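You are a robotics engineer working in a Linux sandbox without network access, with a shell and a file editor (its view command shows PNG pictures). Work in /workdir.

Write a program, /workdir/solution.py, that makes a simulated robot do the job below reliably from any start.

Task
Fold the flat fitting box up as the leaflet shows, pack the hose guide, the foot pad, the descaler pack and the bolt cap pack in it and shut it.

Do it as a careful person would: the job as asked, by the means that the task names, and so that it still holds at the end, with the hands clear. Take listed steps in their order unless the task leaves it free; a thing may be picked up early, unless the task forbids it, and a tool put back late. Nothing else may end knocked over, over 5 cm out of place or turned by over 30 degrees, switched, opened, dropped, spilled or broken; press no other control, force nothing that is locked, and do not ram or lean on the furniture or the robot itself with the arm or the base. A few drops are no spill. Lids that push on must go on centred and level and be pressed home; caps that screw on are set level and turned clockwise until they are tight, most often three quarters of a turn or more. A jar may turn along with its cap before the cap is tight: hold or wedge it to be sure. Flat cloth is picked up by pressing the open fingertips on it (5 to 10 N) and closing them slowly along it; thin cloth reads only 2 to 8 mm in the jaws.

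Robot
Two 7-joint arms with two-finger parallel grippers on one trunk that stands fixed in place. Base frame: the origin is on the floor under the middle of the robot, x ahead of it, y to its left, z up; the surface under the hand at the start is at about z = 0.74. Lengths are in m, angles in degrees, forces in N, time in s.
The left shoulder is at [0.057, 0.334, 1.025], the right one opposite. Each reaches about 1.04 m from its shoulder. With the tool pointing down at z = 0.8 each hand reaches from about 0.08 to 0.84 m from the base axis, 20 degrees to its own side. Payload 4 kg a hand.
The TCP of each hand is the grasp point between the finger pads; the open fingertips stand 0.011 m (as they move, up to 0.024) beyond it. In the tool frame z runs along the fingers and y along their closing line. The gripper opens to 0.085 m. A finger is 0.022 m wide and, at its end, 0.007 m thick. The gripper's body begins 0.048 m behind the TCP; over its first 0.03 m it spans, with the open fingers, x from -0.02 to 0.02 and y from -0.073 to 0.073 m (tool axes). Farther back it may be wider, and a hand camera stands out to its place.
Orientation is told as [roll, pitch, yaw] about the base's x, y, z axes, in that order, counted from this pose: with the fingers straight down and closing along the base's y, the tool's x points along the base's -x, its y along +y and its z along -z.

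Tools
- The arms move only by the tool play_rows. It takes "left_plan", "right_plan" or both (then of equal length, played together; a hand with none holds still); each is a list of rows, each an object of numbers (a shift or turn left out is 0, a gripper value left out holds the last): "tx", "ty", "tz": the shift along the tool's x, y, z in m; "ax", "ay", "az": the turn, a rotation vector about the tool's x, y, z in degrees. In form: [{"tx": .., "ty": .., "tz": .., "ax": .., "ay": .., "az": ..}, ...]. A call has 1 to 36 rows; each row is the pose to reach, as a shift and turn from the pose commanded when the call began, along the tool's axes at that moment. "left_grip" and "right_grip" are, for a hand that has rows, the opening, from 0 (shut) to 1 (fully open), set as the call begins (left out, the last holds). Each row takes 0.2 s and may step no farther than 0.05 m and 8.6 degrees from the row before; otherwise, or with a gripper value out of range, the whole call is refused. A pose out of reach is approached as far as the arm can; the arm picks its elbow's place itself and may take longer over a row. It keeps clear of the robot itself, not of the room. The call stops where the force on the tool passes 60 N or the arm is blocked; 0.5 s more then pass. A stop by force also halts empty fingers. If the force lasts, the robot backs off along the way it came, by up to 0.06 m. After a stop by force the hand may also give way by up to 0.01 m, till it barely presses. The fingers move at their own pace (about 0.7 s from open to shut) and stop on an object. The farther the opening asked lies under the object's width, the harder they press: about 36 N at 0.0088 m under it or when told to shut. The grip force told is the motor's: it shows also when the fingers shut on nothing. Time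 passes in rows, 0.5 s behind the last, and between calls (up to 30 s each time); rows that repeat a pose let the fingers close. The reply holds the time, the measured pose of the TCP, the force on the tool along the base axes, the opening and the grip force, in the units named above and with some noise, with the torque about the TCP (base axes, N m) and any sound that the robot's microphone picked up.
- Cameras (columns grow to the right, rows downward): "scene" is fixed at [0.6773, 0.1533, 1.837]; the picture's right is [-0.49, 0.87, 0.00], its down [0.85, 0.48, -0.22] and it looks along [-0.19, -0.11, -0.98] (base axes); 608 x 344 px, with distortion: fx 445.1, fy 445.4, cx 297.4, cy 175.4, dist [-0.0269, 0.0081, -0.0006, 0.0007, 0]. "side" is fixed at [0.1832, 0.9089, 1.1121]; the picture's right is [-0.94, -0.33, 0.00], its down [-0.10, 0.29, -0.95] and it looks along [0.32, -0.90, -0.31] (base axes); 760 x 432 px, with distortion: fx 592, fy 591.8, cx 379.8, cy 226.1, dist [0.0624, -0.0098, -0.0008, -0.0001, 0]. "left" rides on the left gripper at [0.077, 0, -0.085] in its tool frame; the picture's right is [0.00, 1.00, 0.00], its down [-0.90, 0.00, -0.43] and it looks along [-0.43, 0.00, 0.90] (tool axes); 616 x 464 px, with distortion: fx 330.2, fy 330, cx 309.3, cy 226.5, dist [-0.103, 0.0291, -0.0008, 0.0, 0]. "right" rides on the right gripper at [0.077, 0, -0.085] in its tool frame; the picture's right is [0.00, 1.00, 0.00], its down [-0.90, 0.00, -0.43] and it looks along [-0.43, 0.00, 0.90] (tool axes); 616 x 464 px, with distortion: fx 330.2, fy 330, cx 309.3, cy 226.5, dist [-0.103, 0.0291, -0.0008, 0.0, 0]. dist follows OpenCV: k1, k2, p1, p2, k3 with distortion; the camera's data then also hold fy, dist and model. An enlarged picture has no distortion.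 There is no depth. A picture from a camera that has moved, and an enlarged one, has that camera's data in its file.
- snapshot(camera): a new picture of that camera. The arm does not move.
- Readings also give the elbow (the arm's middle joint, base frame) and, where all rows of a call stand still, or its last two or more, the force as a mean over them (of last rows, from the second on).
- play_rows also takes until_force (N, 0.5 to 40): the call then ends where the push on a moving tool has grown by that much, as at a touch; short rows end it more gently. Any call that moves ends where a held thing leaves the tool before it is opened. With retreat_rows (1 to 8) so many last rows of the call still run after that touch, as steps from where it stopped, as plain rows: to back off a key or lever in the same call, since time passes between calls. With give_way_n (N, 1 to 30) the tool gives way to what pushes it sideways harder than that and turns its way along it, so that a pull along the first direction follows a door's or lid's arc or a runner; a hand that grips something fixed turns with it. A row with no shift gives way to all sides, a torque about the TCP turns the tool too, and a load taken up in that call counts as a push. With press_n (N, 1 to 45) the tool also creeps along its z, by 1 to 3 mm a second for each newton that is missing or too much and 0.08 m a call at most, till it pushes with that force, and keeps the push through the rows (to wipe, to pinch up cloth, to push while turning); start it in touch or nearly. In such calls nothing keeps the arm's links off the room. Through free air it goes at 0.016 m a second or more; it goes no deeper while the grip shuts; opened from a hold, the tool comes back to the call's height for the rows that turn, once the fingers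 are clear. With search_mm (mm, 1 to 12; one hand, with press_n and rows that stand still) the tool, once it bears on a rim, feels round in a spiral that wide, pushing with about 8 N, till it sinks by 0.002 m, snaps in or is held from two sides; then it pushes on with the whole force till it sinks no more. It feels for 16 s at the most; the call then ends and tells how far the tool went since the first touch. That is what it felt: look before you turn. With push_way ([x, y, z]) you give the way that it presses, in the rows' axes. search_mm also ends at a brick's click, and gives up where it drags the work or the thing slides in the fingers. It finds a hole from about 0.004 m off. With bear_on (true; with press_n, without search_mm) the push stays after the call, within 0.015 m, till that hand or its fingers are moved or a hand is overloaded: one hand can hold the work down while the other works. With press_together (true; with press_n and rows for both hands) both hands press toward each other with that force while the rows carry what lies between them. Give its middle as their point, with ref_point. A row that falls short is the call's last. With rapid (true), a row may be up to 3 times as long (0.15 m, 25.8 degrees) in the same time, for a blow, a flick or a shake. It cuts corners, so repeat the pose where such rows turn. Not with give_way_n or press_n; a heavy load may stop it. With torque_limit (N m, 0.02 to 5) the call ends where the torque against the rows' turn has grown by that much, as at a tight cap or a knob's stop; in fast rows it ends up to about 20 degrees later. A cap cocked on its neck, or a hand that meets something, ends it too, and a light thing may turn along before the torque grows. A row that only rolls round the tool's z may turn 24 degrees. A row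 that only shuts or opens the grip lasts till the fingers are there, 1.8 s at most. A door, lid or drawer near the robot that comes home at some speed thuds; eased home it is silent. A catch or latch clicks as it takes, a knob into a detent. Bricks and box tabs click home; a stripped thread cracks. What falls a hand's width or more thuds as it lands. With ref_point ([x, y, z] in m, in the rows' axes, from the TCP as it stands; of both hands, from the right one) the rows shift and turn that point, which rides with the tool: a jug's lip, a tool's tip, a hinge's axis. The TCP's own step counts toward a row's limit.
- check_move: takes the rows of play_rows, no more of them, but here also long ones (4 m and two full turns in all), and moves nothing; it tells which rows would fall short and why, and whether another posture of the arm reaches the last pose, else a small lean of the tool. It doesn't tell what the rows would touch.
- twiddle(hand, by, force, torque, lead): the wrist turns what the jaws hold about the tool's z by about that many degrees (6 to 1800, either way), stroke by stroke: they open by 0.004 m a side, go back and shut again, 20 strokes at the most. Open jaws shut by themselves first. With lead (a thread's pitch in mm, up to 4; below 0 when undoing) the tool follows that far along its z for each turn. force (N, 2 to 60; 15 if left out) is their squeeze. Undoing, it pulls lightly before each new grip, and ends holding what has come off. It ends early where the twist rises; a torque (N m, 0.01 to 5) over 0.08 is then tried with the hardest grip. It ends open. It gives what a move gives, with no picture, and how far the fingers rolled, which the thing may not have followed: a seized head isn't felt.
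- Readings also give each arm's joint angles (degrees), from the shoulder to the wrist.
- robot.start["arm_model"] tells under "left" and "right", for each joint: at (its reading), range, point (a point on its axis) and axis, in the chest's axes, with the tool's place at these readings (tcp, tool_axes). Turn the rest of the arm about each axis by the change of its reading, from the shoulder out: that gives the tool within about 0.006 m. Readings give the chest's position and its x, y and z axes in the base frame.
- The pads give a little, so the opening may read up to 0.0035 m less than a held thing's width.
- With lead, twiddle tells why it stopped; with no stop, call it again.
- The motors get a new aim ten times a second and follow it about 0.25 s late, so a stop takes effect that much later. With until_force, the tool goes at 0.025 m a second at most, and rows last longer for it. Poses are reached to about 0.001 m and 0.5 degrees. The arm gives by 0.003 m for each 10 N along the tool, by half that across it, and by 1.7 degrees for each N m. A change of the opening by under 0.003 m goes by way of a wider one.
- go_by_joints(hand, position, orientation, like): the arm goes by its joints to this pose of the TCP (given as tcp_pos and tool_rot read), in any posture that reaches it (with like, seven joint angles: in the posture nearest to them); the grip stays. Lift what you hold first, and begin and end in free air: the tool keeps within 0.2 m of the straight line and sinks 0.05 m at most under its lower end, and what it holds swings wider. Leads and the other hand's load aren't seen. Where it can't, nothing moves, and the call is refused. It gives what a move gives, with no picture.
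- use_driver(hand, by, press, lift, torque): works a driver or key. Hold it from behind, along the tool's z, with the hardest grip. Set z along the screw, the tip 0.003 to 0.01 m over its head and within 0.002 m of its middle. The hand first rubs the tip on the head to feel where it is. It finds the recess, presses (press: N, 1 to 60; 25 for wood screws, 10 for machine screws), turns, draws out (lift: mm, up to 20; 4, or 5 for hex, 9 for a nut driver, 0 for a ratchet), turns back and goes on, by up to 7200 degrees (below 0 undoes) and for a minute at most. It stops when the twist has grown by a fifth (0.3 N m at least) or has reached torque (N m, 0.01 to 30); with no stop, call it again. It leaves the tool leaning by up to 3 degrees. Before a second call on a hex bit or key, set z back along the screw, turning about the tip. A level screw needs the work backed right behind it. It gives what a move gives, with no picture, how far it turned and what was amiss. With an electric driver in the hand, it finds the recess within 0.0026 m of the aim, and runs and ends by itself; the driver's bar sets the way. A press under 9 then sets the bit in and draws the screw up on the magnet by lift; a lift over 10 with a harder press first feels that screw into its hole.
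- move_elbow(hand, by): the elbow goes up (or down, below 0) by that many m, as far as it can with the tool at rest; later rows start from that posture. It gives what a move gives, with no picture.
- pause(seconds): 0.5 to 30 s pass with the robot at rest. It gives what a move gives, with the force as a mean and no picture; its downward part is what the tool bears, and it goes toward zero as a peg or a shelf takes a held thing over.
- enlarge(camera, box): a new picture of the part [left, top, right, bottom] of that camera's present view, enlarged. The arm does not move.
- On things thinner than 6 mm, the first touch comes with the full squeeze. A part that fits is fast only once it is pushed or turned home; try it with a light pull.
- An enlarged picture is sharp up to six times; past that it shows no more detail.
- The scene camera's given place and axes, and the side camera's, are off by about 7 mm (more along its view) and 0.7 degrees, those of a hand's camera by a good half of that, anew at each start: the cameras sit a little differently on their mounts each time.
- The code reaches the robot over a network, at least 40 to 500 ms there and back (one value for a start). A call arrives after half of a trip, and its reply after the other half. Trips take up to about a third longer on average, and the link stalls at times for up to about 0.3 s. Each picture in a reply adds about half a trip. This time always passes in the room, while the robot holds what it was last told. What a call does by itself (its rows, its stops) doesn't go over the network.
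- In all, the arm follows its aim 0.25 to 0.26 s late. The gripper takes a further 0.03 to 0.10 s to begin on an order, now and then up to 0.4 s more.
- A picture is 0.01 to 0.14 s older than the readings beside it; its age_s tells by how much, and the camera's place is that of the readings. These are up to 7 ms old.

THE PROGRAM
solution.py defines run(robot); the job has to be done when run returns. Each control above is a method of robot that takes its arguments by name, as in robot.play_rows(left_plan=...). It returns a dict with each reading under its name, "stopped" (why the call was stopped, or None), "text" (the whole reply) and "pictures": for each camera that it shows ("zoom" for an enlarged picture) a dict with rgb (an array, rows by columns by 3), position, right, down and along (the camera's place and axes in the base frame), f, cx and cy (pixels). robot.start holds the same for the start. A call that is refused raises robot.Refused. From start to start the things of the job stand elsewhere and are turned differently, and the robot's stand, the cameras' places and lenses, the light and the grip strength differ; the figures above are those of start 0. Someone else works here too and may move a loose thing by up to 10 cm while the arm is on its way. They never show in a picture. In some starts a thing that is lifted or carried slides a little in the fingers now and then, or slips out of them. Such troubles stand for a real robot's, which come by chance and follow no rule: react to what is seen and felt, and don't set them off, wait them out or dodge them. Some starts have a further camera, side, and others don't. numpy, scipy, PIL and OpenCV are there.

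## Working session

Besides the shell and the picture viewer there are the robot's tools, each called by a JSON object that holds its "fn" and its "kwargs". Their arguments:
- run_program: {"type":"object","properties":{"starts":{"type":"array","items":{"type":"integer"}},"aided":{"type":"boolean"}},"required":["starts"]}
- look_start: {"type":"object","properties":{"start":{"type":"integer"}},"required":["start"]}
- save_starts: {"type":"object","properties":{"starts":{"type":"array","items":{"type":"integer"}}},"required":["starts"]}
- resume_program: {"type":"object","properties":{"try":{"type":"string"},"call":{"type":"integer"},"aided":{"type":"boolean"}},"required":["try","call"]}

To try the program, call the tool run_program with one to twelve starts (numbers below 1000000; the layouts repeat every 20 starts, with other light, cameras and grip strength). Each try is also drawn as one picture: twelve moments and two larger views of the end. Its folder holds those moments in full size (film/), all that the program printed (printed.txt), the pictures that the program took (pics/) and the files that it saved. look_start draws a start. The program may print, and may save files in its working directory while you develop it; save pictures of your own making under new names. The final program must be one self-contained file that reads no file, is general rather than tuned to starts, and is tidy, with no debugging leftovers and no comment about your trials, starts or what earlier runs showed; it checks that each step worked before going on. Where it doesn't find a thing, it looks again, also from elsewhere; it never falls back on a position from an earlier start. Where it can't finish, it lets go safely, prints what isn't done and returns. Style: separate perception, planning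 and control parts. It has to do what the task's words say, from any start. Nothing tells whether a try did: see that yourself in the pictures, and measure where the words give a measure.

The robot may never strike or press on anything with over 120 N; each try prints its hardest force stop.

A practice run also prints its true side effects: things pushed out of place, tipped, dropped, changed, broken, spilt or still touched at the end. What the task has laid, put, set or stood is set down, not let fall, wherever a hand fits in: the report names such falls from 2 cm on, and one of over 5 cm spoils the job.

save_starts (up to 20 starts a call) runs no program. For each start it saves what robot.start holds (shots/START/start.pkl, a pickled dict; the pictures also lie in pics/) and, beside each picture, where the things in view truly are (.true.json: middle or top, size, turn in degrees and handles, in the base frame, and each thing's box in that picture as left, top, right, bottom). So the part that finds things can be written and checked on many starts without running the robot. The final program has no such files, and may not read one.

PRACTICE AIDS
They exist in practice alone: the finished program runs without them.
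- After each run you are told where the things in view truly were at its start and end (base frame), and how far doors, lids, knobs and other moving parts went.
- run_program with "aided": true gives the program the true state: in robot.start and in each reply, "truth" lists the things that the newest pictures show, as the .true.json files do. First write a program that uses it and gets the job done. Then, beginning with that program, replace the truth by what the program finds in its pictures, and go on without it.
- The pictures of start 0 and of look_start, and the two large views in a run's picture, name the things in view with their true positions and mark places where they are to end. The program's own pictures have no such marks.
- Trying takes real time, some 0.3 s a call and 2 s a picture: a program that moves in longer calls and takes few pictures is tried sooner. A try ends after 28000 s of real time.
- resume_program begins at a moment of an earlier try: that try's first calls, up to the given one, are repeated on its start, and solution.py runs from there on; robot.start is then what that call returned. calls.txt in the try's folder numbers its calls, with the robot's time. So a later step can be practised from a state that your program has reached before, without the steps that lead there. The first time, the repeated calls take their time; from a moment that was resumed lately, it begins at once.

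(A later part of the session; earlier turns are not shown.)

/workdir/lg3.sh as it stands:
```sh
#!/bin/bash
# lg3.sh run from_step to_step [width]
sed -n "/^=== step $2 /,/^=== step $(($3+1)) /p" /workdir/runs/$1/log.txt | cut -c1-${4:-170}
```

```bash
cd /workdir; cat src/f_job.py
```

```text
# ======================================================================== the job

# Where a hand bears down to keep the box in place, and where the other one waits meanwhile.
Hold = namedtuple('Hold', 'hand place yaw lean force waiting')

FOR_FAR_SIDE = Hold(RIGHT, (0, -45, CARD), 0, 35, 42, ((90, 50, TRAVEL), 90))
FOR_NEAR_SIDE = Hold(LEFT, (0, 45, CARD), 180, 35, 42, ((-90, -50, TRAVEL), -90))
FOR_FRONT = Hold(RIGHT, (0, -35, CARD), 0, 30, 40, ((60, 130, TRAVEL), 15, Y * 15))
FOR_LID_EDGES = Hold(LEFT, (0, -170, CARD), 180, 35, 42, ((60, -290, TRAVEL), -90))
FOR_RAISING = Hold(LEFT, (50, 72.5, 56), 180, 40, 30, ((0, -340, TRAVEL), -180, -Y * 32))
FOR_SHUTTING = Hold(LEFT, (50, 72.5, 56), 180, 40, 30, ((-35, -380, 190), -35, -Y * 30))

# Places and yaws of the left and the right hand for looking at the whole table.
SURVEY = ((((-20, 90, 280), 15), ((-20, -270, 280), -15)),
          (((0, 130, 260), 180), ((0, -270, 240), -180)),
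          (((0, 215, 270), 90), ((0, -360, 270), -90)),
          (((0, 110, 240), 90), ((0, -270, 240), -90)))

LOCKED = dict.fromkeys(('front', 'ridge', 'inner', 'far side', 'near side', 'far front ear', 'near front ear'), 90)
UNROLLED = {'front': 50, 'ridge': 8, 'inner': 80}
SPRUNG = 18     # a panel that stands up this far lets the shut fingers in behind it
RAISED = 36     # the front wall stays up this far once it has stood upright
HELD_UP = 80    # only its tabs keep the front wall up this far
LID_UP = 17     # from this angle of the back wall on, the shut fingers get in under the lid
TRIES = 6


def require(condition, trouble):
    if not condition:
        raise Trouble(trouble)


def springs_back_to(crease):
    return 0.62 * crease - 4


class Job:
    """The steps of the job. Each ends by checking its effect, and can be begun again after any trouble."""

    def __init__(self, robot):
        self.robot, self.rig = robot, Rig(robot)
        self.reach, self.eyes = Reach(self.rig.shoulder, self.rig.shortfall), Eyes(robot, self.rig)
        self.box, self.spots = None, {}
        self.held, self.gripping, self.retries = None, None, 0

    def steps(self):
        """Each step's name, what does it, and the panels that it moves."""
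        steps = [('find the blank', self.survey, ())]
        for su, hold in ((FAR, FOR_FAR_SIDE), (NEAR, FOR_NEAR_SIDE)):
            panels = [f'{END[su]} {panel}' for panel in ('side', 'front ear', 'back ear')]
            steps.append((f'fold the {panels[0]}', partial(self.fold_side, su, hold), panels))
        for su, sv, which in ((NEAR, -1, 'back'), (FAR, -1, 'back'), (FAR, 1, 'front'), (NEAR, 1, 'front')):
            panels = [f'{END[su]} side', f'{END[su]} {which} ear']
            steps.append((f'fold the {panels[1]}', partial(self.fold_ear, su, sv, *panels), panels))
        steps.append(('roll the front wall', self.roll_front, ('front', 'inner')))
        for name in ('far wing', 'near wing', 'flap'):
            steps.append((f'fold the {name}', partial(self.fold_lid_edge, name), (name,)))
        steps.append(('raise the lid', self.raise_lid, ('back', 'lid', 'flap')))
        steps += [(f'pack the {name}', partial(self.pack, name), ()) for name in PARTS]
        return steps + [('shut the lid', self.shut_lid, ('back', 'lid', 'flap'))]

    def attempt(self, what, step, panels):
        """Does a step; after trouble, lets go, looks afresh and begins it again. Tells whether it got done."""
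        for self.retries in range(TRIES):
            try:
                if self.retries and self.box:
                    self.look_afresh(panels)
                step()
                return True
            except (Trouble, self.robot.Refused) as trouble:
                print(f'Trouble in "{what}": {trouble}')
                self.withdraw()
        return False

    # ------------------------------------------------------------------ looking

    def look(self, expected=None):
        """Brings the box up to date; `expected` gives the panels that have moved, with their likely angles."""
        expected = expected or {}
        box = self.box.folded(expected)
        self.box = self.eyes.track(box, self.eyes.views_of(box), list(expected))

    def travel(self, aims, **options):
        """Takes hands to aims in the free air."""
        self.rig.go({hand: way_over(self.rig.aim[hand], aim, self.box) for hand, aim in aims.items()},
                    slack=np.inf, **options)

    def view_from(self, poses):
        """Pictures from these poses of the hands. A hand that is in the other one's way goes first."""
        aims = {hand: self.box.aim(*pose) for hand, pose in zip(HANDS, poses)}
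        for hand, aim in aims.items():
            if OWN_SIDE[hand] * (aim.place - self.rig.aim[hand].place)[1] > 140:
                self.travel({hand: aim})
        self.travel(aims, rest=2)
        return self.eyes.snapshots(*HANDS, SCENE)

    def look_round(self):
        return [view for poses in SURVEY for view in self.view_from(poses)]

    def look_afresh(self, panels):
        views = self.view_from(SURVEY[-1])
        self.raise_elbows(hand for hand in HANDS if self.rig.joints[hand][5] < 10)
        self.box = self.eyes.track(self.box, views, panels)

    def raise_elbows(self, hands):
        """Gives arms the posture that they work in: the elbow up, the wrist bent down."""
        for hand in hands:
            aside = OWN_SIDE[hand] * 260 + (0.5 * self.box.centre[1] if self.box else 0)
            self.rig.take_posture(hand, Aim((400, aside, 1050), OWN_SIDE[hand] * 45), (0, 15, -10, 90, 5, 75, 110))

    def survey(self):
        eyes = self.eyes
        self.box = None if self.retries else eyes.find_blank(eyes.first_views)
        self.raise_elbows(HANDS)
        self.box = self.box or eyes.find_blank(eyes.snapshots(*HANDS, SCENE))
        require(self.box, 'the blank is not to be seen')
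        views = self.look_round()
        self.box = eyes.calibrate(self.box, views, height_doubt=10)
        self.box = eyes.calibrate(self.feel_height(), views, height_doubt=0.01)
        self.spots = eyes.find_parts(PARTS, views, self.box)

    def feel_height(self):
        """The box at the height that a touch on its lid tells."""
        rig, box = self.rig, self.box
        rig.go({RIGHT: [box.aim((0, -190, height), -90) for height in (TRAVEL, 25)]}, grip={RIGHT: 0}, rest=1)
        require(rig.move({RIGHT: box.aim((0, -190, -20), -90)}, until_force=3), 'the blank is not to be felt')
        rig.pause(0.5)
        height = rig.where(RIGHT)[2] - CARD
        rig.go({RIGHT: box.aim((0, -190, TRAVEL), -90)}, rest=1)
        return Box((*box.centre[:2], height), box.yaw)

    # ------------------------------------------------------------------ holding and letting go

    def hold(self, hold):
        """Bears down on the box with the shut fingers of one hand, while the other one gets ready."""
        if self.held is hold:
            return
        self.let_go()
        rig, hand, other = self.rig, hold.hand, HANDS[hold.hand == LEFT]

        def over(height):
            return self.box.aim(vec(*hold.place) + Z * height, hold.yaw, Y * OWN_SIDE[hand] * hold.lean)

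        for _ in range(3):
            above = over(TRAVEL - hold.place[2])
            self.travel({hand: above, other: self.box.aim(*hold.waiting)}, grip={hand: 0}, rest=2)
            self.look()
            if gap(above.frame, over(TRAVEL - hold.place[2]).frame)[0] < 15:
                break
        rig.go({hand: [over(50), over(10)]}, step=30, rest=2)
        self.held = hold
        rig.press(hand, -Z, hold.force, bear_on=True)
        rig.press(hand, -Z, hold.force, rows=5, shift=0.6 * rig.force[hand] * (1, 1, 0), bear_on=True)
        self.look()
        miss = self.box.local(rig.where(hand)) - hold.place
        require(length(miss[:2]) < 15 and abs(miss[2]) < 8 and rig.force[hand][2] > hold.force / 2,
                'the hand does not bear on the box')

    def let_go(self):
        if self.held:
            hand, self.held = self.held.hand, None
            self.rise(hand)

    def rise(self, hand):
        rig = self.rig
        rig.relax(hand, 18)
        rig.go({hand: rig.aim[hand].plus(Z * max(0, TRAVEL - self.box.local(rig.aim[hand].place)[2]))})

    def withdraw(self):
        """Sets down what a hand still grips, and draws both hands back along their fingers."""
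        rig = self.rig
        try:
            if self.gripping:
                hand, opening = self.gripping
                rig.move({hand: rig.aim[hand].plus(-Z * self.box.local(rig.where(hand))[2])}, until_force=3)
                rig.move({hand: rig.aim[hand]}, grip={hand: opening}, rest=4)
            for hand in HANDS if self.box else ():
                height = self.box.local(rig.where(hand))[2]
                if height < TRAVEL + 40:
                    rig.relax(hand)
                    back = rig.aim[hand].plus(-rig.aim[hand].axes[:, 2] * np.clip(TRAVEL - height, 50, 100))
                    rig.move({hand: [back, back.plus(Z * 40)]}, step=20, rest=2)
        except (Trouble, self.robot.Refused) as trouble:
            print(f'Trouble in letting go: {trouble}')
        self.held = self.gripping = None

    # ------------------------------------------------------------------ sides, wings and flap

    def lift_edge(self, hand, name, along, yaw, top=62):
        """Presses an open finger against a flat panel's edge and takes the edge up."""
        rig, plan = self.rig, EdgeFold(self.box, name, along, yaw)
        rig.go({hand: plan.open_at(6, 75)}, grip={hand: OPEN}, rest=2)
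        rig.go({hand: plan.open_at(6, 4)}, step=25, rest=1)
        rig.press(hand, -Z, 3, rows=7)
        if self.box.local(rig.where(hand))[2] > CARD / 2:
            rig.go({hand: plan.making_room()}, step=15, rest=1)
            rig.press(hand, -Z, 3, rows=7)
        rig.press(hand, self.box.axes @ -plan.out, 13, rows=12)
        rig.go({hand: plan.lifting(rig.aim[hand], top)}, rest=2)
        rig.go({hand: plan.letting_go()}, step=15, rest=2)
        self.look({name: springs_back_to(top)})
        require(self.box.folds[name] > SPRUNG, f'the edge of the {name} did not come up')

    def crease(self, hand, name, along, yaw, goal):
        """Takes a sprung panel over to the angle `goal` with the shut fingers, and keeps it there a while."""
        rig, plan = self.rig, EdgeFold(self.box, name, along, yaw)
        start = self.box.folds[name] - 9
        sideways = np.abs(np.cross(plan.out, Z)) * (OWN_SIDE[hand] if plan.out[0] else -1)
        options = [(out, sideways * aside) for out, aside in ((8, 0), (4, 0), (4, 10), (0, 10), (0, 20), (-4, 22))]
        leans = self.reach.choose(hand, options, lambda option: plan.hooking(start, option))
        above, *behind = plan.hooking(start, leans)
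        rig.go({hand: above}, grip={hand: 0}, rest=3)
        angle = min(135, goal)
        rig.go({hand: behind + [plan.shut_at(a, leans) for a in np.linspace(start, angle, 14)[1:]]}, step=25, rest=1)
        for _ in range(8):
            short = goal - plan.angle_at(rig.where(hand), leans)
            if short < 1.5 or length(rig.force[hand]) > 28:
                break
            angle += min(12, 1.4 * short)
            rig.go({hand: plan.shut_at(angle, leans)}, rest=1)
        rig.pause(4)
        rig.go({hand: [plan.shut_at(a, leans) for a in (140, 120, 100, 85) if a < goal]
                + [plan.shut_at(75, leans).plus(Z * 45)]})
        rig.go({hand: self.box.aim(plan.hinge - plan.out * 25 + Z * TRAVEL, yaw)}, rest=2)

    def fold_edge(self, hand, name, along, yaw, goal, least, pushed_along=()):
        """Folds a panel until it stays at the angle `least` or more."""
        if self.box.folds[name] >= least:
            return
        if self.box.folds[name] <= SPRUNG:
            self.lift_edge(hand, name, along, yaw)
        else:
            goal += 3 * self.retries
        self.crease(hand, name, along, yaw, goal)
        self.look({name: springs_back_to(goal), **dict(pushed_along)})
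        require(self.box.folds[name] >= least, f'the {name} springs back too far')

    def fold_side(self, su, hold):
        self.hold(hold)
        ears = {f'{END[su]} {which} ear': -42 for which in ('front', 'back')}
        self.fold_edge(LEFT if su == FAR else RIGHT, f'{END[su]} side', su * 35, su * 90, 159, 86, ears)

    def fold_lid_edge(self, name):
        self.hold(FOR_LID_EDGES)
        if name == 'flap':
            self.rig.go({RIGHT: self.box.aim((0, -320, TRAVEL), -180)})
            self.fold_edge(RIGHT, name, 0, -180, 100, 50)
        else:
            self.rig.go({RIGHT: self.box.aim((60 * PANELS[name].out[0], -280, TRAVEL), -90)})
            self.fold_edge(RIGHT, name, -245, -90, 153, 84)

    # ------------------------------------------------------------------ ears

    def fold_ear(self, su, sv, side, name):
        hand, hold, goal, least = (LEFT, FOR_FRONT, 150, 79) if sv > 0 else (RIGHT, FOR_NEAR_SIDE, 163, 86)
        if self.box.folds[name] >= least:
            return
        self.hold(hold)
        rig, start, goal = self.rig, self.box.folds[name] - 14, goal + 3 * self.retries

        def sweep(lean):
            return ear_sweep(self.box, su, sv, self.box.folds[side], 15 * sv, lean)

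        behind = sweep(self.reach.choose(hand, (15, 20, 25, 30), lambda lean: [sweep(lean)(start)]))
        rig.go({hand: [behind(start, TRAVEL - 10), behind(start, 65)]}, grip={hand: 0}, rest=2)
        rig.go({hand: [behind(a) for a in np.linspace(start, goal, 20)]}, step=25, rest=2)
        rig.pause(3)
        rig.go({hand: [behind(goal - 25), behind(goal - 50), behind(goal - 65, 10), behind(goal - 70, 60),
                       behind(goal - 70, 100)]}, rest=2)
        self.look({side: 89, name: 89})
        require(self.box.folds[name] >= least, f'the {name} springs back too far')

    # ------------------------------------------------------------------ the front wall

    def raise_front(self):
        rig = self.rig
        if self.box.folds['inner'] <= SPRUNG:
            rig.go({LEFT: EdgeFold(self.box, 'inner', 0, FrontRoll.YAW).open_at(6, TRAVEL)})
            self.lift_edge(LEFT, 'inner', 0, FrontRoll.YAW, 68)
        above, *way = FrontRoll(self.box).raising()
        rig.go({LEFT: above}, grip={LEFT: 0}, rest=3)
        rig.go({LEFT: way}, step=20, rest=1)
        rig.pause(2)
        rig.go({LEFT: [way[-1].plus(self.box.axes @ vec(0, 55, -5)), way[-1].plus(self.box.axes @ vec(0, 80, 50))]},
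               step=25, rest=2)
        self.look({'front': 52, 'inner': self.box.folds['inner']})
        require(self.box.folds['front'] >= RAISED, 'the front wall did not come up')

    def roll_front(self):
        """Rolls the front wall over the ears and locks it. It stands upright only if its tabs hold."""
        if self.box.folds['front'] < HELD_UP:
            self.rig.heard = ''
            self.hold(FOR_FRONT)
            if self.box.folds['front'] < RAISED:
                self.raise_front()
            self.pinch_front()
            self.press_tabs_home()
            self.box = self.box.folded(LOCKED)
            self.look({'front': 90})
        self.box = self.box.folded(UNROLLED if self.box.folds['front'] < HELD_UP else LOCKED)
        require(self.box.folds['front'] >= HELD_UP, 'the front wall sprang open')
        if 'click' not in self.rig.heard:
            self.hold(FOR_RAISING)
            self.rig.press(LEFT, -Z, 42)
            self.let_go()

    def pinch_front(self):
        rig, plan = self.rig, FrontRoll(self.box)
        above, *way = plan.rolling()
        rig.go({LEFT: above}, grip={LEFT: plan.OPENING}, rest=2)
        rig.go({LEFT: way}, step=25, rest=2)
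        self.box = self.box.folded(UNROLLED)
        self.gripping = (LEFT, OPEN)
        for aim, grip in plan.pinching():
            rig.go({LEFT: aim}, grip={LEFT: grip}, rest=3 if grip else 5)
        require(6 < rig.opening[LEFT] < 24, 'the rolled wall is not between the fingers')

    def press_tabs_home(self):
        """The right hand presses on top of the rolled wall, which the left one keeps closed with a light pinch."""
        rig = self.rig
        rig.press(LEFT, -Z, 22, bear_on=True)
        self.let_go()
        for inward, lean, pinch in ((3, (-12, -20), 8.5), (1, (-12, -12), 10), (3, (-6, -24), 6)):
            v = self.box.local(rig.where(LEFT))[1] - inward
            rig.go({RIGHT: [self.box.aim((-60, 20, 115), 0, (-12, -22))]
                    + [self.box.aim((-52, v, height), 0, lean) for height in (100, 70)]}, rest=2)
            rig.press(RIGHT, -Z, 15, rows=6, bear_on=True)
            rig.relax(LEFT)
            rig.go({LEFT: rig.aim[LEFT]}, grip={LEFT: pinch}, rest=3)
            for force in (25, 33, 41):
                rig.press(RIGHT, -Z, force, rows=6, shift=0.6 * rig.force[RIGHT] * (1, 1, 0))
            self.rise(RIGHT)
            if 'click' in rig.heard:
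                break
        rig.relax(LEFT)
        rig.go({LEFT: rig.aim[LEFT]}, grip={LEFT: 30 if 'click' in rig.heard else OPEN}, rest=4)
        self.gripping = None
        rig.go({LEFT: rig.aim[LEFT].plus(Z * 105), RIGHT: self.box.aim((-80, -120, TRAVEL), -30)}, rest=2)

    # ------------------------------------------------------------------ the lid

    def raise_lid(self):
        rig = self.rig
        if self.box.folds['back'] > LID_UP:
            return
        self.hold(FOR_RAISING)
        options = ((0, 28), (-20, 28), (-40, 22), (-40, 12))
        plan = self.reach.choose(RIGHT, [LidRaising(self.box, *option) for option in options], LidRaising.whole)
        above, *way = plan.reaching()
        rig.go({RIGHT: above}, grip={RIGHT: plan.OPENING}, rest=2)
        rig.go({RIGHT: way}, step=20, rest=1)
        self.gripping = (RIGHT, plan.OPENING)
        rig.go({RIGHT: rig.aim[RIGHT]}, grip={RIGHT: 0}, rest=4)
        rig.go({RIGHT: plan.lifting()}, laden=True, step=20, rest=1)
        rig.pause(4)
        rig.go({RIGHT: plan.lowering()}, laden=True, step=25, rest=1)
        rig.go({RIGHT: rig.aim[RIGHT]}, grip={RIGHT: 60}, rest=3)
        self.gripping = None
        rig.go({RIGHT: [rig.aim[RIGHT].plus(-rig.aim[RIGHT].axes[:, 2] * 60), self.box.aim((0, -380, 190), -180)]},
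               step=30, rest=2)
        self.let_go()
        self.box = self.box.folded({'lid': 2})
        self.look({'back': 28, 'lid': 2, 'flap': plan.flap})
        require(self.box.folds['back'] > LID_UP, 'the lid fell back')

    def shut_lid(self):
        rig = self.rig
        if self.box.folds['back'] + self.box.folds['lid'] < 160:
            self.tuck_flap()
        plan = LidClosing(self.box, self.box.folds['flap'])
        rig.go({RIGHT: [plan.on_top(height) for height in (TRAVEL, 95, 76)]}, step=12, grip={RIGHT: 0}, rest=1)
        if self.held:
            rig.go({LEFT: [rig.here(LEFT), rig.here(LEFT).plus(self.box.axes @ vec(0, 50, 70))]}, step=20, rest=2)
            self.held = None
        rig.go({RIGHT: plan.on_top(63 - self.retries)}, step=8, rest=4)
        rig.go({RIGHT: plan.on_top(TRAVEL)})
        rig.go({LEFT: self.box.aim((0, 190, 160), 180), RIGHT: self.box.aim((0, -190, 160), -180)}, rest=2)
        self.box = self.box.folded({'back': 89, 'flap': 88})
        self.look({'lid': 91})
        require(self.box.folds['lid'] > 86, 'the lid is not down')

    def tuck_flap(self):
        """Brings the lid over, and steers its flap in behind the front wall."""
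        rig = self.rig
        self.hold(FOR_SHUTTING)
        plan = LidClosing(self.box, self.box.folds['flap'])
        rig.go({RIGHT: plan.behind(180 - self.box.folds['back'] - self.box.folds['lid'])}, step=30, grip={RIGHT: 0})
        rig.go({RIGHT: plan.standing_up()}, step=25, rest=1)
        rig.go({RIGHT: plan.coming_over()}, step=20, rest=1)
        rig.go({RIGHT: plan.tucking(self.reach.choose(RIGHT, (8, 4, 0, -4, -8), plan.tucking))}, step=12, rest=1)
        rig.go({RIGHT: rig.aim[RIGHT].plus(self.box.axes @ vec(0, 14, 4))}, step=20, rest=1)
        rig.go({RIGHT: [rig.aim[RIGHT].plus(Z * 50), plan.on_top(TRAVEL)]}, rest=2)
        self.box = self.box.folded({'back': 88, 'flap': 92})
        self.look({'lid': 82})
        require(self.box.folds['lid'] > 72, 'the flap did not stay in')

    # ------------------------------------------------------------------ packing

    def others(self, name):
        """For each of the other parts, points along its top edge."""
        return [placed(PARTS[other], spot) for other, spot in self.spots.items() if spot and other != name]

    def obstacles(self, name):
        return np.vstack([self.box.rim(5), *self.others(name)])

    def grasp(self, name, hand):
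        return grasp_for(name, hand, self.spots[name], self.box, self.obstacles(name))

    def spot_near(self, name, hand, near):
        """Where a part lies near a place: on the board, on the box's floor, or on top of another part."""
        spot = self.eyes.find_part(name, hand, near, self.box, 110)
        if not spot:
            return None
        under = self.box.under(spot.centre)
        if self.box.surrounds(under) and any(clearance(name, spot, rim) < -8 for rim in self.others(name)):
            return self.eyes.find_part(name, hand, under + Z * PART_HEIGHT, self.box, 30)
        return Spot(under, spot.yaw)

    def hover_over(self, name):
        """Brings the hand that suits over the place where a part is thought to be. Gives that hand and its grasp."""
        u, v, _ = self.box.local(self.spots[name].centre)
        hand = LEFT if v > 81 or (v > -81 and u > -89 and PARTS[name].slot[0] > 0) else RIGHT
        other, grasp = HANDS[hand == LEFT], self.grasp(name, hand)
        if hand == LEFT and self.box.local(self.rig.aim[other].place)[1] > -200:
            self.travel({other: self.box.aim((0, -380, 170), -90)})
        if hand == RIGHT and self.box.local(self.rig.aim[other].place)[1] < 200:
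            self.travel({other: self.box.aim((0, 220, 170), 90)})
        self.travel({hand: grasp.aim.plus(Z * TRAVEL)}, grip={hand: grasp.opening}, rest=2)
        return hand, grasp

    def locate(self, name):
        """Finds a part from close by, and sees to it that it can be gripped. Gives the hand over it and its grasp."""
        ruled_out, doubtful, slides = [], self.retries > 1, 0
        if self.retries > 2:
            self.spots[name] = None
        for _ in range(7):
            if not self.spots[name]:
                self.spots.update(self.eyes.find_parts([name], self.look_round(), self.box, ruled_out))
            before = self.spots[name]
            require(before, f'the {name} is not to be seen')
            hand, hovering = self.hover_over(name)
            near = self.box.under(before.centre)
            self.spots[name] = spot = self.spot_near(name, hand, near)
            if not spot:
                place = self.eyes.find_stray(name, hand, near, self.box, self.others(name))
                if place is None or not self.slide(name, hand, Spot(place, before.yaw), place):
                    ruled_out.append(near)
                continue
            grasp = self.grasp(name, hand)
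            if gap(grasp.aim.frame, hovering.aim.frame)[0] > 20:
                continue
            if slides >= 2 or grasp.room > 0 and (slides or not doubtful):
                return hand, grasp
            self.slide(name, hand, spot, spot.centre + turn(Z * spot.yaw) @ PARTS[name].top)
            slides += 1
        raise Trouble(f'the {name} is not to be found lying flat')

    def slide(self, name, hand, spot, place):
        """Presses on a part at a place and slides it to where there is room. One that stands or leans falls flat.

        Tells whether there was something to press on.
        """
        rig, obstacles = self.rig, self.obstacles(name)
        goal = roomier_spot(name, hand, spot, self.box, obstacles)
        top = roomiest(hand, place + Z * PART_HEIGHT, None, 0, [0], self.box, obstacles).aim
        rig.go({hand: [top.plus(Z * (TRAVEL - PART_HEIGHT)), top.plus(Z * 60)]}, grip={hand: 0}, rest=3)
        touched = rig.move({hand: top.plus(-Z * 8)}, until_force=2)
        if touched:
            shifts = [goal.centre - spot.centre]
            if rig.where(hand)[2] > top.place[2] + 8:
                way = shifts[0] / max(1, length(shifts[0]))
                shifts = [shifts[0] + 15 * way, shifts[0] + 20 * way + 20 * np.cross(Z, way)]
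            rig.move({hand: [rig.aim[hand].plus(shift) for shift in shifts]}, step=7, way=-Z, press_n=3)
            self.spots[name] = goal
        self.rise(hand)
        self.look()
        return touched

    def pack(self, name):
        rig, part = self.rig, PARTS[name]
        hand, grasp = self.locate(name)
        spot = self.spots[name]
        rig.go({hand: [grasp.aim.plus(Z * height) for height in (TRAVEL, 62)]}, grip={hand: grasp.opening})
        rig.go({hand: grasp.aim.plus(Z * 18)}, step=20, rest=1)
        rig.move({hand: grasp.aim}, until_force=8)
        self.gripping = (hand, grasp.opening)
        rig.go({hand: rig.aim[hand]}, grip={hand: part.width - 12}, rest=4)
        require(abs(rig.opening[hand] - part.width) < 6, f'the fingers missed the {name}')
        try:
            self.carry_in(name, hand, spot, grasp.aim)
        finally:
            self.spots[name] = Spot(self.box.under(rig.where(hand)), spot.yaw + rig.aim[hand].yaw - grasp.aim.yaw)
            if rig.opening[hand] < part.width - 6:
                self.gripping = None
        goal = rig.aim[hand]
        rig.go({hand: goal}, grip={hand: part.width + 7}, rest=3)
        self.gripping = None
        rig.go({hand: [goal.plus(Z * 25), goal.plus(Z * TRAVEL)]}, step=25, rest=2)
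        self.spots[name] = spot = self.eyes.find_part(name, hand, self.box.under(goal.place), self.box, 40)
        require(spot and length(self.box.local(spot.centre)[:2] - part.slot) < 14 + 2 * self.retries,
                f'the {name} is not in its place')

    def carry_in(self, name, hand, spot, grip):
        """Takes a gripped part into the box and down until the floor bears it."""
        rig = self.rig
        rig.go({hand: grip.plus(Z * (CARRY_LOW - GRIP_HEIGHT))}, laden=True, step=20)
        way = way_to_box(hand, rig.aim[hand], setting_down(name, hand, spot, grip, self.box), self.box)
        rig.go({hand: way}, laden=True, step=28, rest=2)
        self.look()
        goal = setting_down(name, hand, spot, grip, self.box)
        rig.go({hand: [goal.plus(Z * 35), goal.plus(Z * 22)]}, laden=True, step=20, rest=1)
        rig.move({hand: goal.plus(-Z * 4)}, until_force=2.5)
        highest = 12 if self.retries < 2 else PART_HEIGHT + 4     # it may have to lie on a part that has shifted
        require(rig.where(hand)[2] < goal.place[2] + highest, f'the {name} does not get down to the floor')
        require(rig.opening[hand] > PARTS[name].width - 6, f'the {name} slipped out of the fingers')


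def run(robot):
    job = Job(robot)
    steps = job.steps()
    while steps and job.attempt(*steps[0]):
        steps.pop(0)
    if steps:
        print('Not done: ' + '; '.join(what for what, _, _ in steps) + '.')
    else:
        print('The box is folded, packed and shut.')
```

```bash
cd /workdir; ./lg3.sh 066_start164 7 7 200 | head -90; echo; ./lg3.sh 066_start171 7 7 200 | head -70
```

```text
=== step 7 roll the front wall after call 153
154 219s raise_front:1457 | l [-0.4 198.1 125.6] F[-0.2 -1.2 -1.1] w0
155 220s lift_edge:1371 | l [-0.1 196.5 76.4] F[0.3 -0.2 -0.6] w85
156 222s lift_edge:1372 | l [-0.1 198.4 2.1] F[-0.1 0.8 -0.8] w85
157 224s lift_edge:1373 | l [0.6 198.2 0.1] F[-0.5 0.6 3.6] w85
158 227s lift_edge:1377 | l [1. 191.1 0.1] F[0.5 12.6 4.1] w86
159 229s lift_edge:1378 | l [-0.8 151.7 45. ] F[-0.2 4.6 7.6] w85
160 232s lift_edge:1379 | l [1. 198.6 77.1] F[-0.3 -0. 0.4] w85
  LOOK 20 lift_edge:1380 [450.7 6.5 749.3] -2.2 ag 1.00 inner=31 | err [1.7 1.5 0.3] -0.2 tilt 0 inner=30
164 234s raise_front:1460 | l [50.5 221.6 59.2] F[0.4 0. 0. ] w0
165 238s raise_front:1461 | l [51.7 65.7 77.2] F[0.4 2.2 2.4] w0
167 243s raise_front:1463 | l [52.2 146.6 125.2] F[-0. 0.2 0.2] w0
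  LOOK 21 raise_front:1465 [451.2 5.9 749.3] -2.3 ag 0.91 front=44 inner=37 | err [2.2 0.9 0.3] -0.3 tilt 0 inner=31
171 248s pinch_front:1489 | l [53. 154.9 120.8] F[0.2 0.3 0.3] w36
172 253s pinch_front:1490 | l [53.3 86.3 41.4] F[0.7 2.8 8.8] w41
173 254s pinch_front:1494 | l [53.6 67.1 32.8] F[-0.4 -0.3 10.9] w38
174 256s pinch_front:1494 | l [53.5 66.7 30.1] F[-2.1 -2.4 16.5] w38
175 257s pinch_front:1494 | l [53.6 67.5 28.9] F[0. -8.1 15. ] w37
176 260s pinch_front:1494 | l [53.4 69. 29.2] F[1.1 -8.5 9.7] w34
PRINT Trouble in "roll the front wall": the rolled wall is not between the fingers
177 260s withdraw:1354 | l [53.6 70.5 30.8] F[-2.1 3.7 5.5] w28
178 263s withdraw:1355 | l [53.5 71.2 30.7] F[-0.2 1.1 0.6] w85 SHORT 8 1
179 264s withdraw:1359 | l [54.1 69.7 28.9] F[0. 0.5 0.6] w85
180 267s withdraw:1361 | l [50.5 70.1 163.1] F[-0.3 0.2 0.1] w85
181 268s withdraw:1359 | r [0.3 -36.5 7.7] F[-0.5 -0.1 0.2] w0
182 270s withdraw:1361 | r [-1. -88.9 133.3] F[0.1 -0.1 0.4] w0
183 274s view_from:1272 | r [0.2 -270.1 240.6] F[0.1 -0.2 0.4] w0
184 277s view_from:1273 | l [0.6 111. 238.7] F[-0. -0.3 0.2] w85 | r [0.6 -269.9 240.5] F[0.2 0.1 -0.2] w0
  LOOK 22 look_afresh:1282 [449.6 5. 749.3] -2.3 ag 1.00 front=54 inner=83 | err [-0.4 0. 0.3] -0.3 tilt 0 front=52 ridge=18 inner=73
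188 284s hold:1325 | r [-1.1 -34.4 126.6] F[0.2 0.2 -0.3] w0 | l [60.5 129.2 125.1] F[0.4 0.4 -0. ] w85
  LOOK 23 hold:1326 [449. 4.7 749.3] -1.9 ag 0.90 | err [-1. -0.3 0.3] 0.1 tilt 0 ridge=18 inner=73
192 286s hold:1329 | r [0.6 -33.9 12.8] F[0. 0.2 -0.5] w0
193 288s hold:1331 | r [1.3 -33.5 3.4] F[-6.7 -7.5 40.4] w0
194 290s hold:1332 | r [1.4 -33.5 3.5] F[-0.3 -0.5 39.6] w0
  LOOK 24 hold:1333 [450. 6. 749.3] -1.9 ag 0.85 | err [-0. 0. 0.3] 0.1 tilt 0 ridge=18 inner=73
198 296s pinch_front:1489 | l [52. 111.4 131.5] F[-0.1 0.3 0. ] w36
199 300s pinch_front:1490 | l [54.5 86.3 39.5] F[-0.3 1. 2.1] w37
     >> stopped in row 3 (left hand): the held thing left the tool; the commanded pose is now the measured one
200 302s pinch_front:1494 | l [54.1 69.1 28.9] F[1.2 0.6 2.6] w28
201 303s pinch_front:1494 | l [53.1 68.8 31.1] F[1. -2.8 1.1] w30
202 305s pinch_front:1494 | l [52.7 72.6 25.8] F[0.9 -1.9 2.5] w23
203 306s pinch_front:1494 | l [52.8 74.5 23.6] F[1.2 -5.2 1.8] w15
204 308s pinch_front:1494 | l [52.8 77.8 23.4] F[2.1 -4.6 -5. ] w9
205 310s press_tabs_home:1500 | l [52.8 78.1 21.9] F[-4.7 -0.1 21. ] w9
206 312s rise:1345 | r [2. -34.5 26.4] F[0.1 0.1 0.3] w0
207 313s rise:1346 | r [1.2 -33.9 125.5] F[0.5 -0.7 0.3] w0
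208 315s press_tabs_home:1504 | r [-55.6 75.8 69.2] F[-0.3 -0. -0.5] w0
209 317s press_tabs_home:1506 | r [-54. 76.7 59.9] F[-2.6 -3.5 14.5] w0
210 318s press_tabs_home:1507 | l [54.6 79.6 19.8] F[-1.3 -0.5 -0.2] w9
211 320s press_tabs_home:1508 | l [56.8 80.3 23.1] F[0.2 1. 0.3] w10
     >> heard: click, click
212 321s press_tabs_home:1510 | r [-53. 77.7 58. ] F[-2.8 -4.2 24.4] w0
213 323s press_tabs_home:1510 | r [-53.3 77.4 57.6] F[-0.9 -3.2 32.8] w0
214 325s press_tabs_home:1510 | r [-53.2 77.4 56.8] F[-2.1 -3.8 40.8] w0
215 326s rise:1345 | r [-51.3 76.6 73.3] F[0.3 0.1 0.2] w0
216 328s rise:1346 | r [-52.1 77.7 125.2] F[-0.3 -0.5 -0.2] w0
217 329s press_tabs_home:1514 | l [54.3 78.9 22.5] F[0.3 0.3 -0. ] w10
218 331s press_tabs_home:1515 | l [54.3 78.8 22.5] F[0.1 -0. 0.1] w30
219 334s press_tabs_home:1517 | l [52.4 78.1 128.7] F[0.1 0.1 0.5] w30 | r [-81.6 -118.3 125. ] F[0.1 -0.7 -0.1] w0
  LOOK 25 roll_front:1478 [450.7 7.5 749.3] -2.0 ag 1.00 front=88 | err [0.7 0.5 0.3] -0.0 tilt 0 front=90
=== step 8 fold the far wing after call 222

=== step 7 roll the front wall after call 154
155 228s raise_front:1457 | l [0.8 197.1 124.2] F[-0.1 -0.2 1. ] w0
156 230s lift_edge:1371 | l [0.6 197.6 73.1] F[0.2 -0.5 -0.5] w85
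157 231s lift_edge:1372 | l [0.3 196.5 4.9] F[-0. 0.1 0.3] w85
158 233s lift_edge:1373 | l [0.4 196.3 0.1] F[0.3 -0.1 2.5] w85
159 236s lift_edge:1377 | l [0.9 191.2 0.2] F[0.7 12.4 3.8] w85
160 238s lift_edge:1378 | l [0.7 153.2 49.3] F[-1.1 5.1 8.6] w85
161 240s lift_edge:1379 | l [-0.2 199.3 74.9] F[-0.2 0.3 0.2] w84
  LOOK 20 lift_edge:1380 [435.8 209.2 749.3] -1.3 ag 0.93 inner=32 | err [0.8 1.2 0.3] 0.7 tilt 0 inner=30
165 243s raise_front:1460 | l [53.1 221.1 61.7] F[-0. -0.1 0.4] w0
166 247s raise_front:1461 | l [52.2 64.1 76.2] F[2. 1.1 2.6] w0
168 252s raise_front:1463 | l [53.2 145. 124.9] F[-0.2 -0. 0.5] w0
  LOOK 21 raise_front:1465 [436.6 208.1 749.3] -1.7 ag 0.90 front=46 inner=35 | err [1.6 0.1 0.3] 0.3 tilt 0 inner=31
172 256s pinch_front:1489 | l [52.8 151.4 121. ] F[0.1 -0.1 -0.2] w36
173 261s pinch_front:1490 | l [52.1 87.9 41.7] F[-0.3 2.6 8.2] w40
174 263s pinch_front:1494 | l [52.2 68.3 35.1] F[-2.4 -1.7 15.5] w38
175 264s pinch_front:1494 | l [52.2 68.6 33. ] F[-5.3 -5.5 24.9] w38
176 265s pinch_front:1494 | l [52.2 68.8 31.9] F[-5. -10.5 24.1] w37
177 267s pinch_front:1494 | l [52.3 69.3 31.8] F[-2.2 -11.4 17.6] w35
PRINT Trouble in "roll the front wall": the rolled wall is not between the fingers
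178 268s withdraw:1354 | l [52.3 70.4 32.8] F[-0.7 0.8 4.2] w33
179 271s withdraw:1355 | l [52.1 70.6 33.3] F[0. 0.9 0.8] w86 SHORT 8 0
180 272s withdraw:1359 | l [52.7 69.9 31.7] F[0.1 0.9 0.6] w86
181 274s withdraw:1361 | l [51.2 69.3 163.3] F[-0.2 -0.1 0.7] w86
182 276s withdraw:1359 | r [-0.1 -35.4 4.2] F[-2.6 -2.7 10. ] w0
183 278s withdraw:1361 | r [-2. -88.9 123.7] F[-0. 0.2 0.2] w0
184 281s view_from:1272 | r [-0.2 -271.2 240.7] F[-0.1 -0. 0.4] w0
185 285s view_from:1273 | l [-0.1 111.5 239. ] F[0. -0.2 -0. ] w86 | r [-0.4 -271.1 240.4] F[-0.2 0. 0.4] w0
  LOOK 22 look_afresh:1282 [435.2 207.5 749.3] -1.6 ag 1.00 front=53 inner=84 | err [0.2 0.5 0.3] 0.4 tilt 0 front=52 ridge=18 inner=74
189 291s hold:1325 | r [0.2 -35.6 125.9] F[-0.1 0.2 -0.1] w0 | l [60.6 129.7 124.5] F[0.2 0.1 -0.6] w86
  LOOK 23 hold:1326 [435.1 206.7 749.3] -1.4 ag 0.88 | err [0.1 -0.3 0.3] 0.6 tilt 0 ridge=18 inner=74
193 294s hold:1329 | r [0.8 -35.9 12. ] F[0.2 0.3 -0.4] w0
194 296s hold:1331 | r [1.7 -34.3 3.4] F[-6.8 -11.4 40.1] w0
195 298s hold:1332 | r [1.8 -34.2 3.5] F[-1.3 -2.7 39.1] w0
  LOOK 24 hold:1333 [437.1 208.7 749.3] -1.3 ag 0.85 | err [1.1 -0.3 0.3] 0.7 tilt 0 ridge=18 inner=74
199 303s pinch_front:1489 | l [51.6 111.7 130.2] F[-0.4 -0. -0.1] w36
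200 308s pinch_front:1490 | l [51. 86.1 40.7] F[-1.1 3. 2.8] w36
201 309s pinch_front:1494 | l [52. 68.2 30.4] F[0. 1.4 3. ] w30
202 311s pinch_front:1494 | l [51.8 71.9 23.3] F[0. 0.8 3. ] w23
203 313s pinch_front:1494 | l [51.5 75.7 23.1] F[-0.3 -0.7 1.8] w15
204 314s pinch_front:1494 | l [51.7 78.5 23. ] F[1.7 2.4 -5.1] w9
205 317s press_tabs_home:1500 | l [51.7 78.4 22.8] F[-4.6 4.3 21.2] w9
206 318s rise:1345 | r [0.6 -36.7 17.1] F[-0.3 0.1 0.2] w0
207 319s rise:1346 | r [2.2 -36.4 124.7] F[0.3 -0.5 -0.7] w0
208 322s press_tabs_home:1504 | r [-52. 73.8 69.2] F[0.2 0.4 -0.5] w0
209 323s press_tabs_home:1506 | r [-52.6 75.1 59.9] F[-2.3 -5.7 14.8] w0
210 324s press_tabs_home:1507 | l [52.1 78.1 23.4] F[3.2 0.8 -4. ] w9
211 326s press_tabs_home:1508 | l [52. 78.8 25.8] F[0.1 1.4 0.5] w9
212 328s press_tabs_home:1510 | r [-51.8 76.3 58.6] F[-3. -5.9 24.7] w0
     >> heard: click, click
213 329s press_tabs_home:1510 | r [-51.8 75. 56.5] F[-1.9 -5.4 32.3] w0
214 331s press_tabs_home:1510 | r [-51.8 75. 55.9] F[-1.7 -6.4 41.2] w0
215 333s rise:1345 | r [-51.3 74.4 63.1] F[0.1 0.1 -0.1] w0 SHORT 11 0
216 334s rise:1346 | r [-52.4 74.5 125.4] F[-0. 0.6 -0.2] w0
217 335s press_tabs_home:1514 | l [51.9 76.1 25.3] F[-0.2 -0.5 0.7] w10
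218 338s press_tabs_home:1515 | l [51.9 76.1 25.3] F[-0. 0.1 -0.1] w30
219 340s press_tabs_home:1517 | l [51.9 76. 130.3] F[-0.2 0.7 0.1] w30 | r [-80.2 -120.5 126.9] F[0. -0.9 -0.2] w0
  LOOK 25 roll_front:1478 [435.8 208.2 749.3] -2.9 ag 1.00 front=88 | err [-0.2 0.2 0.3] 0.1 tilt 0 front=90 ridge=83 inner=96
=== step 8 fold the far wing after call 222
```

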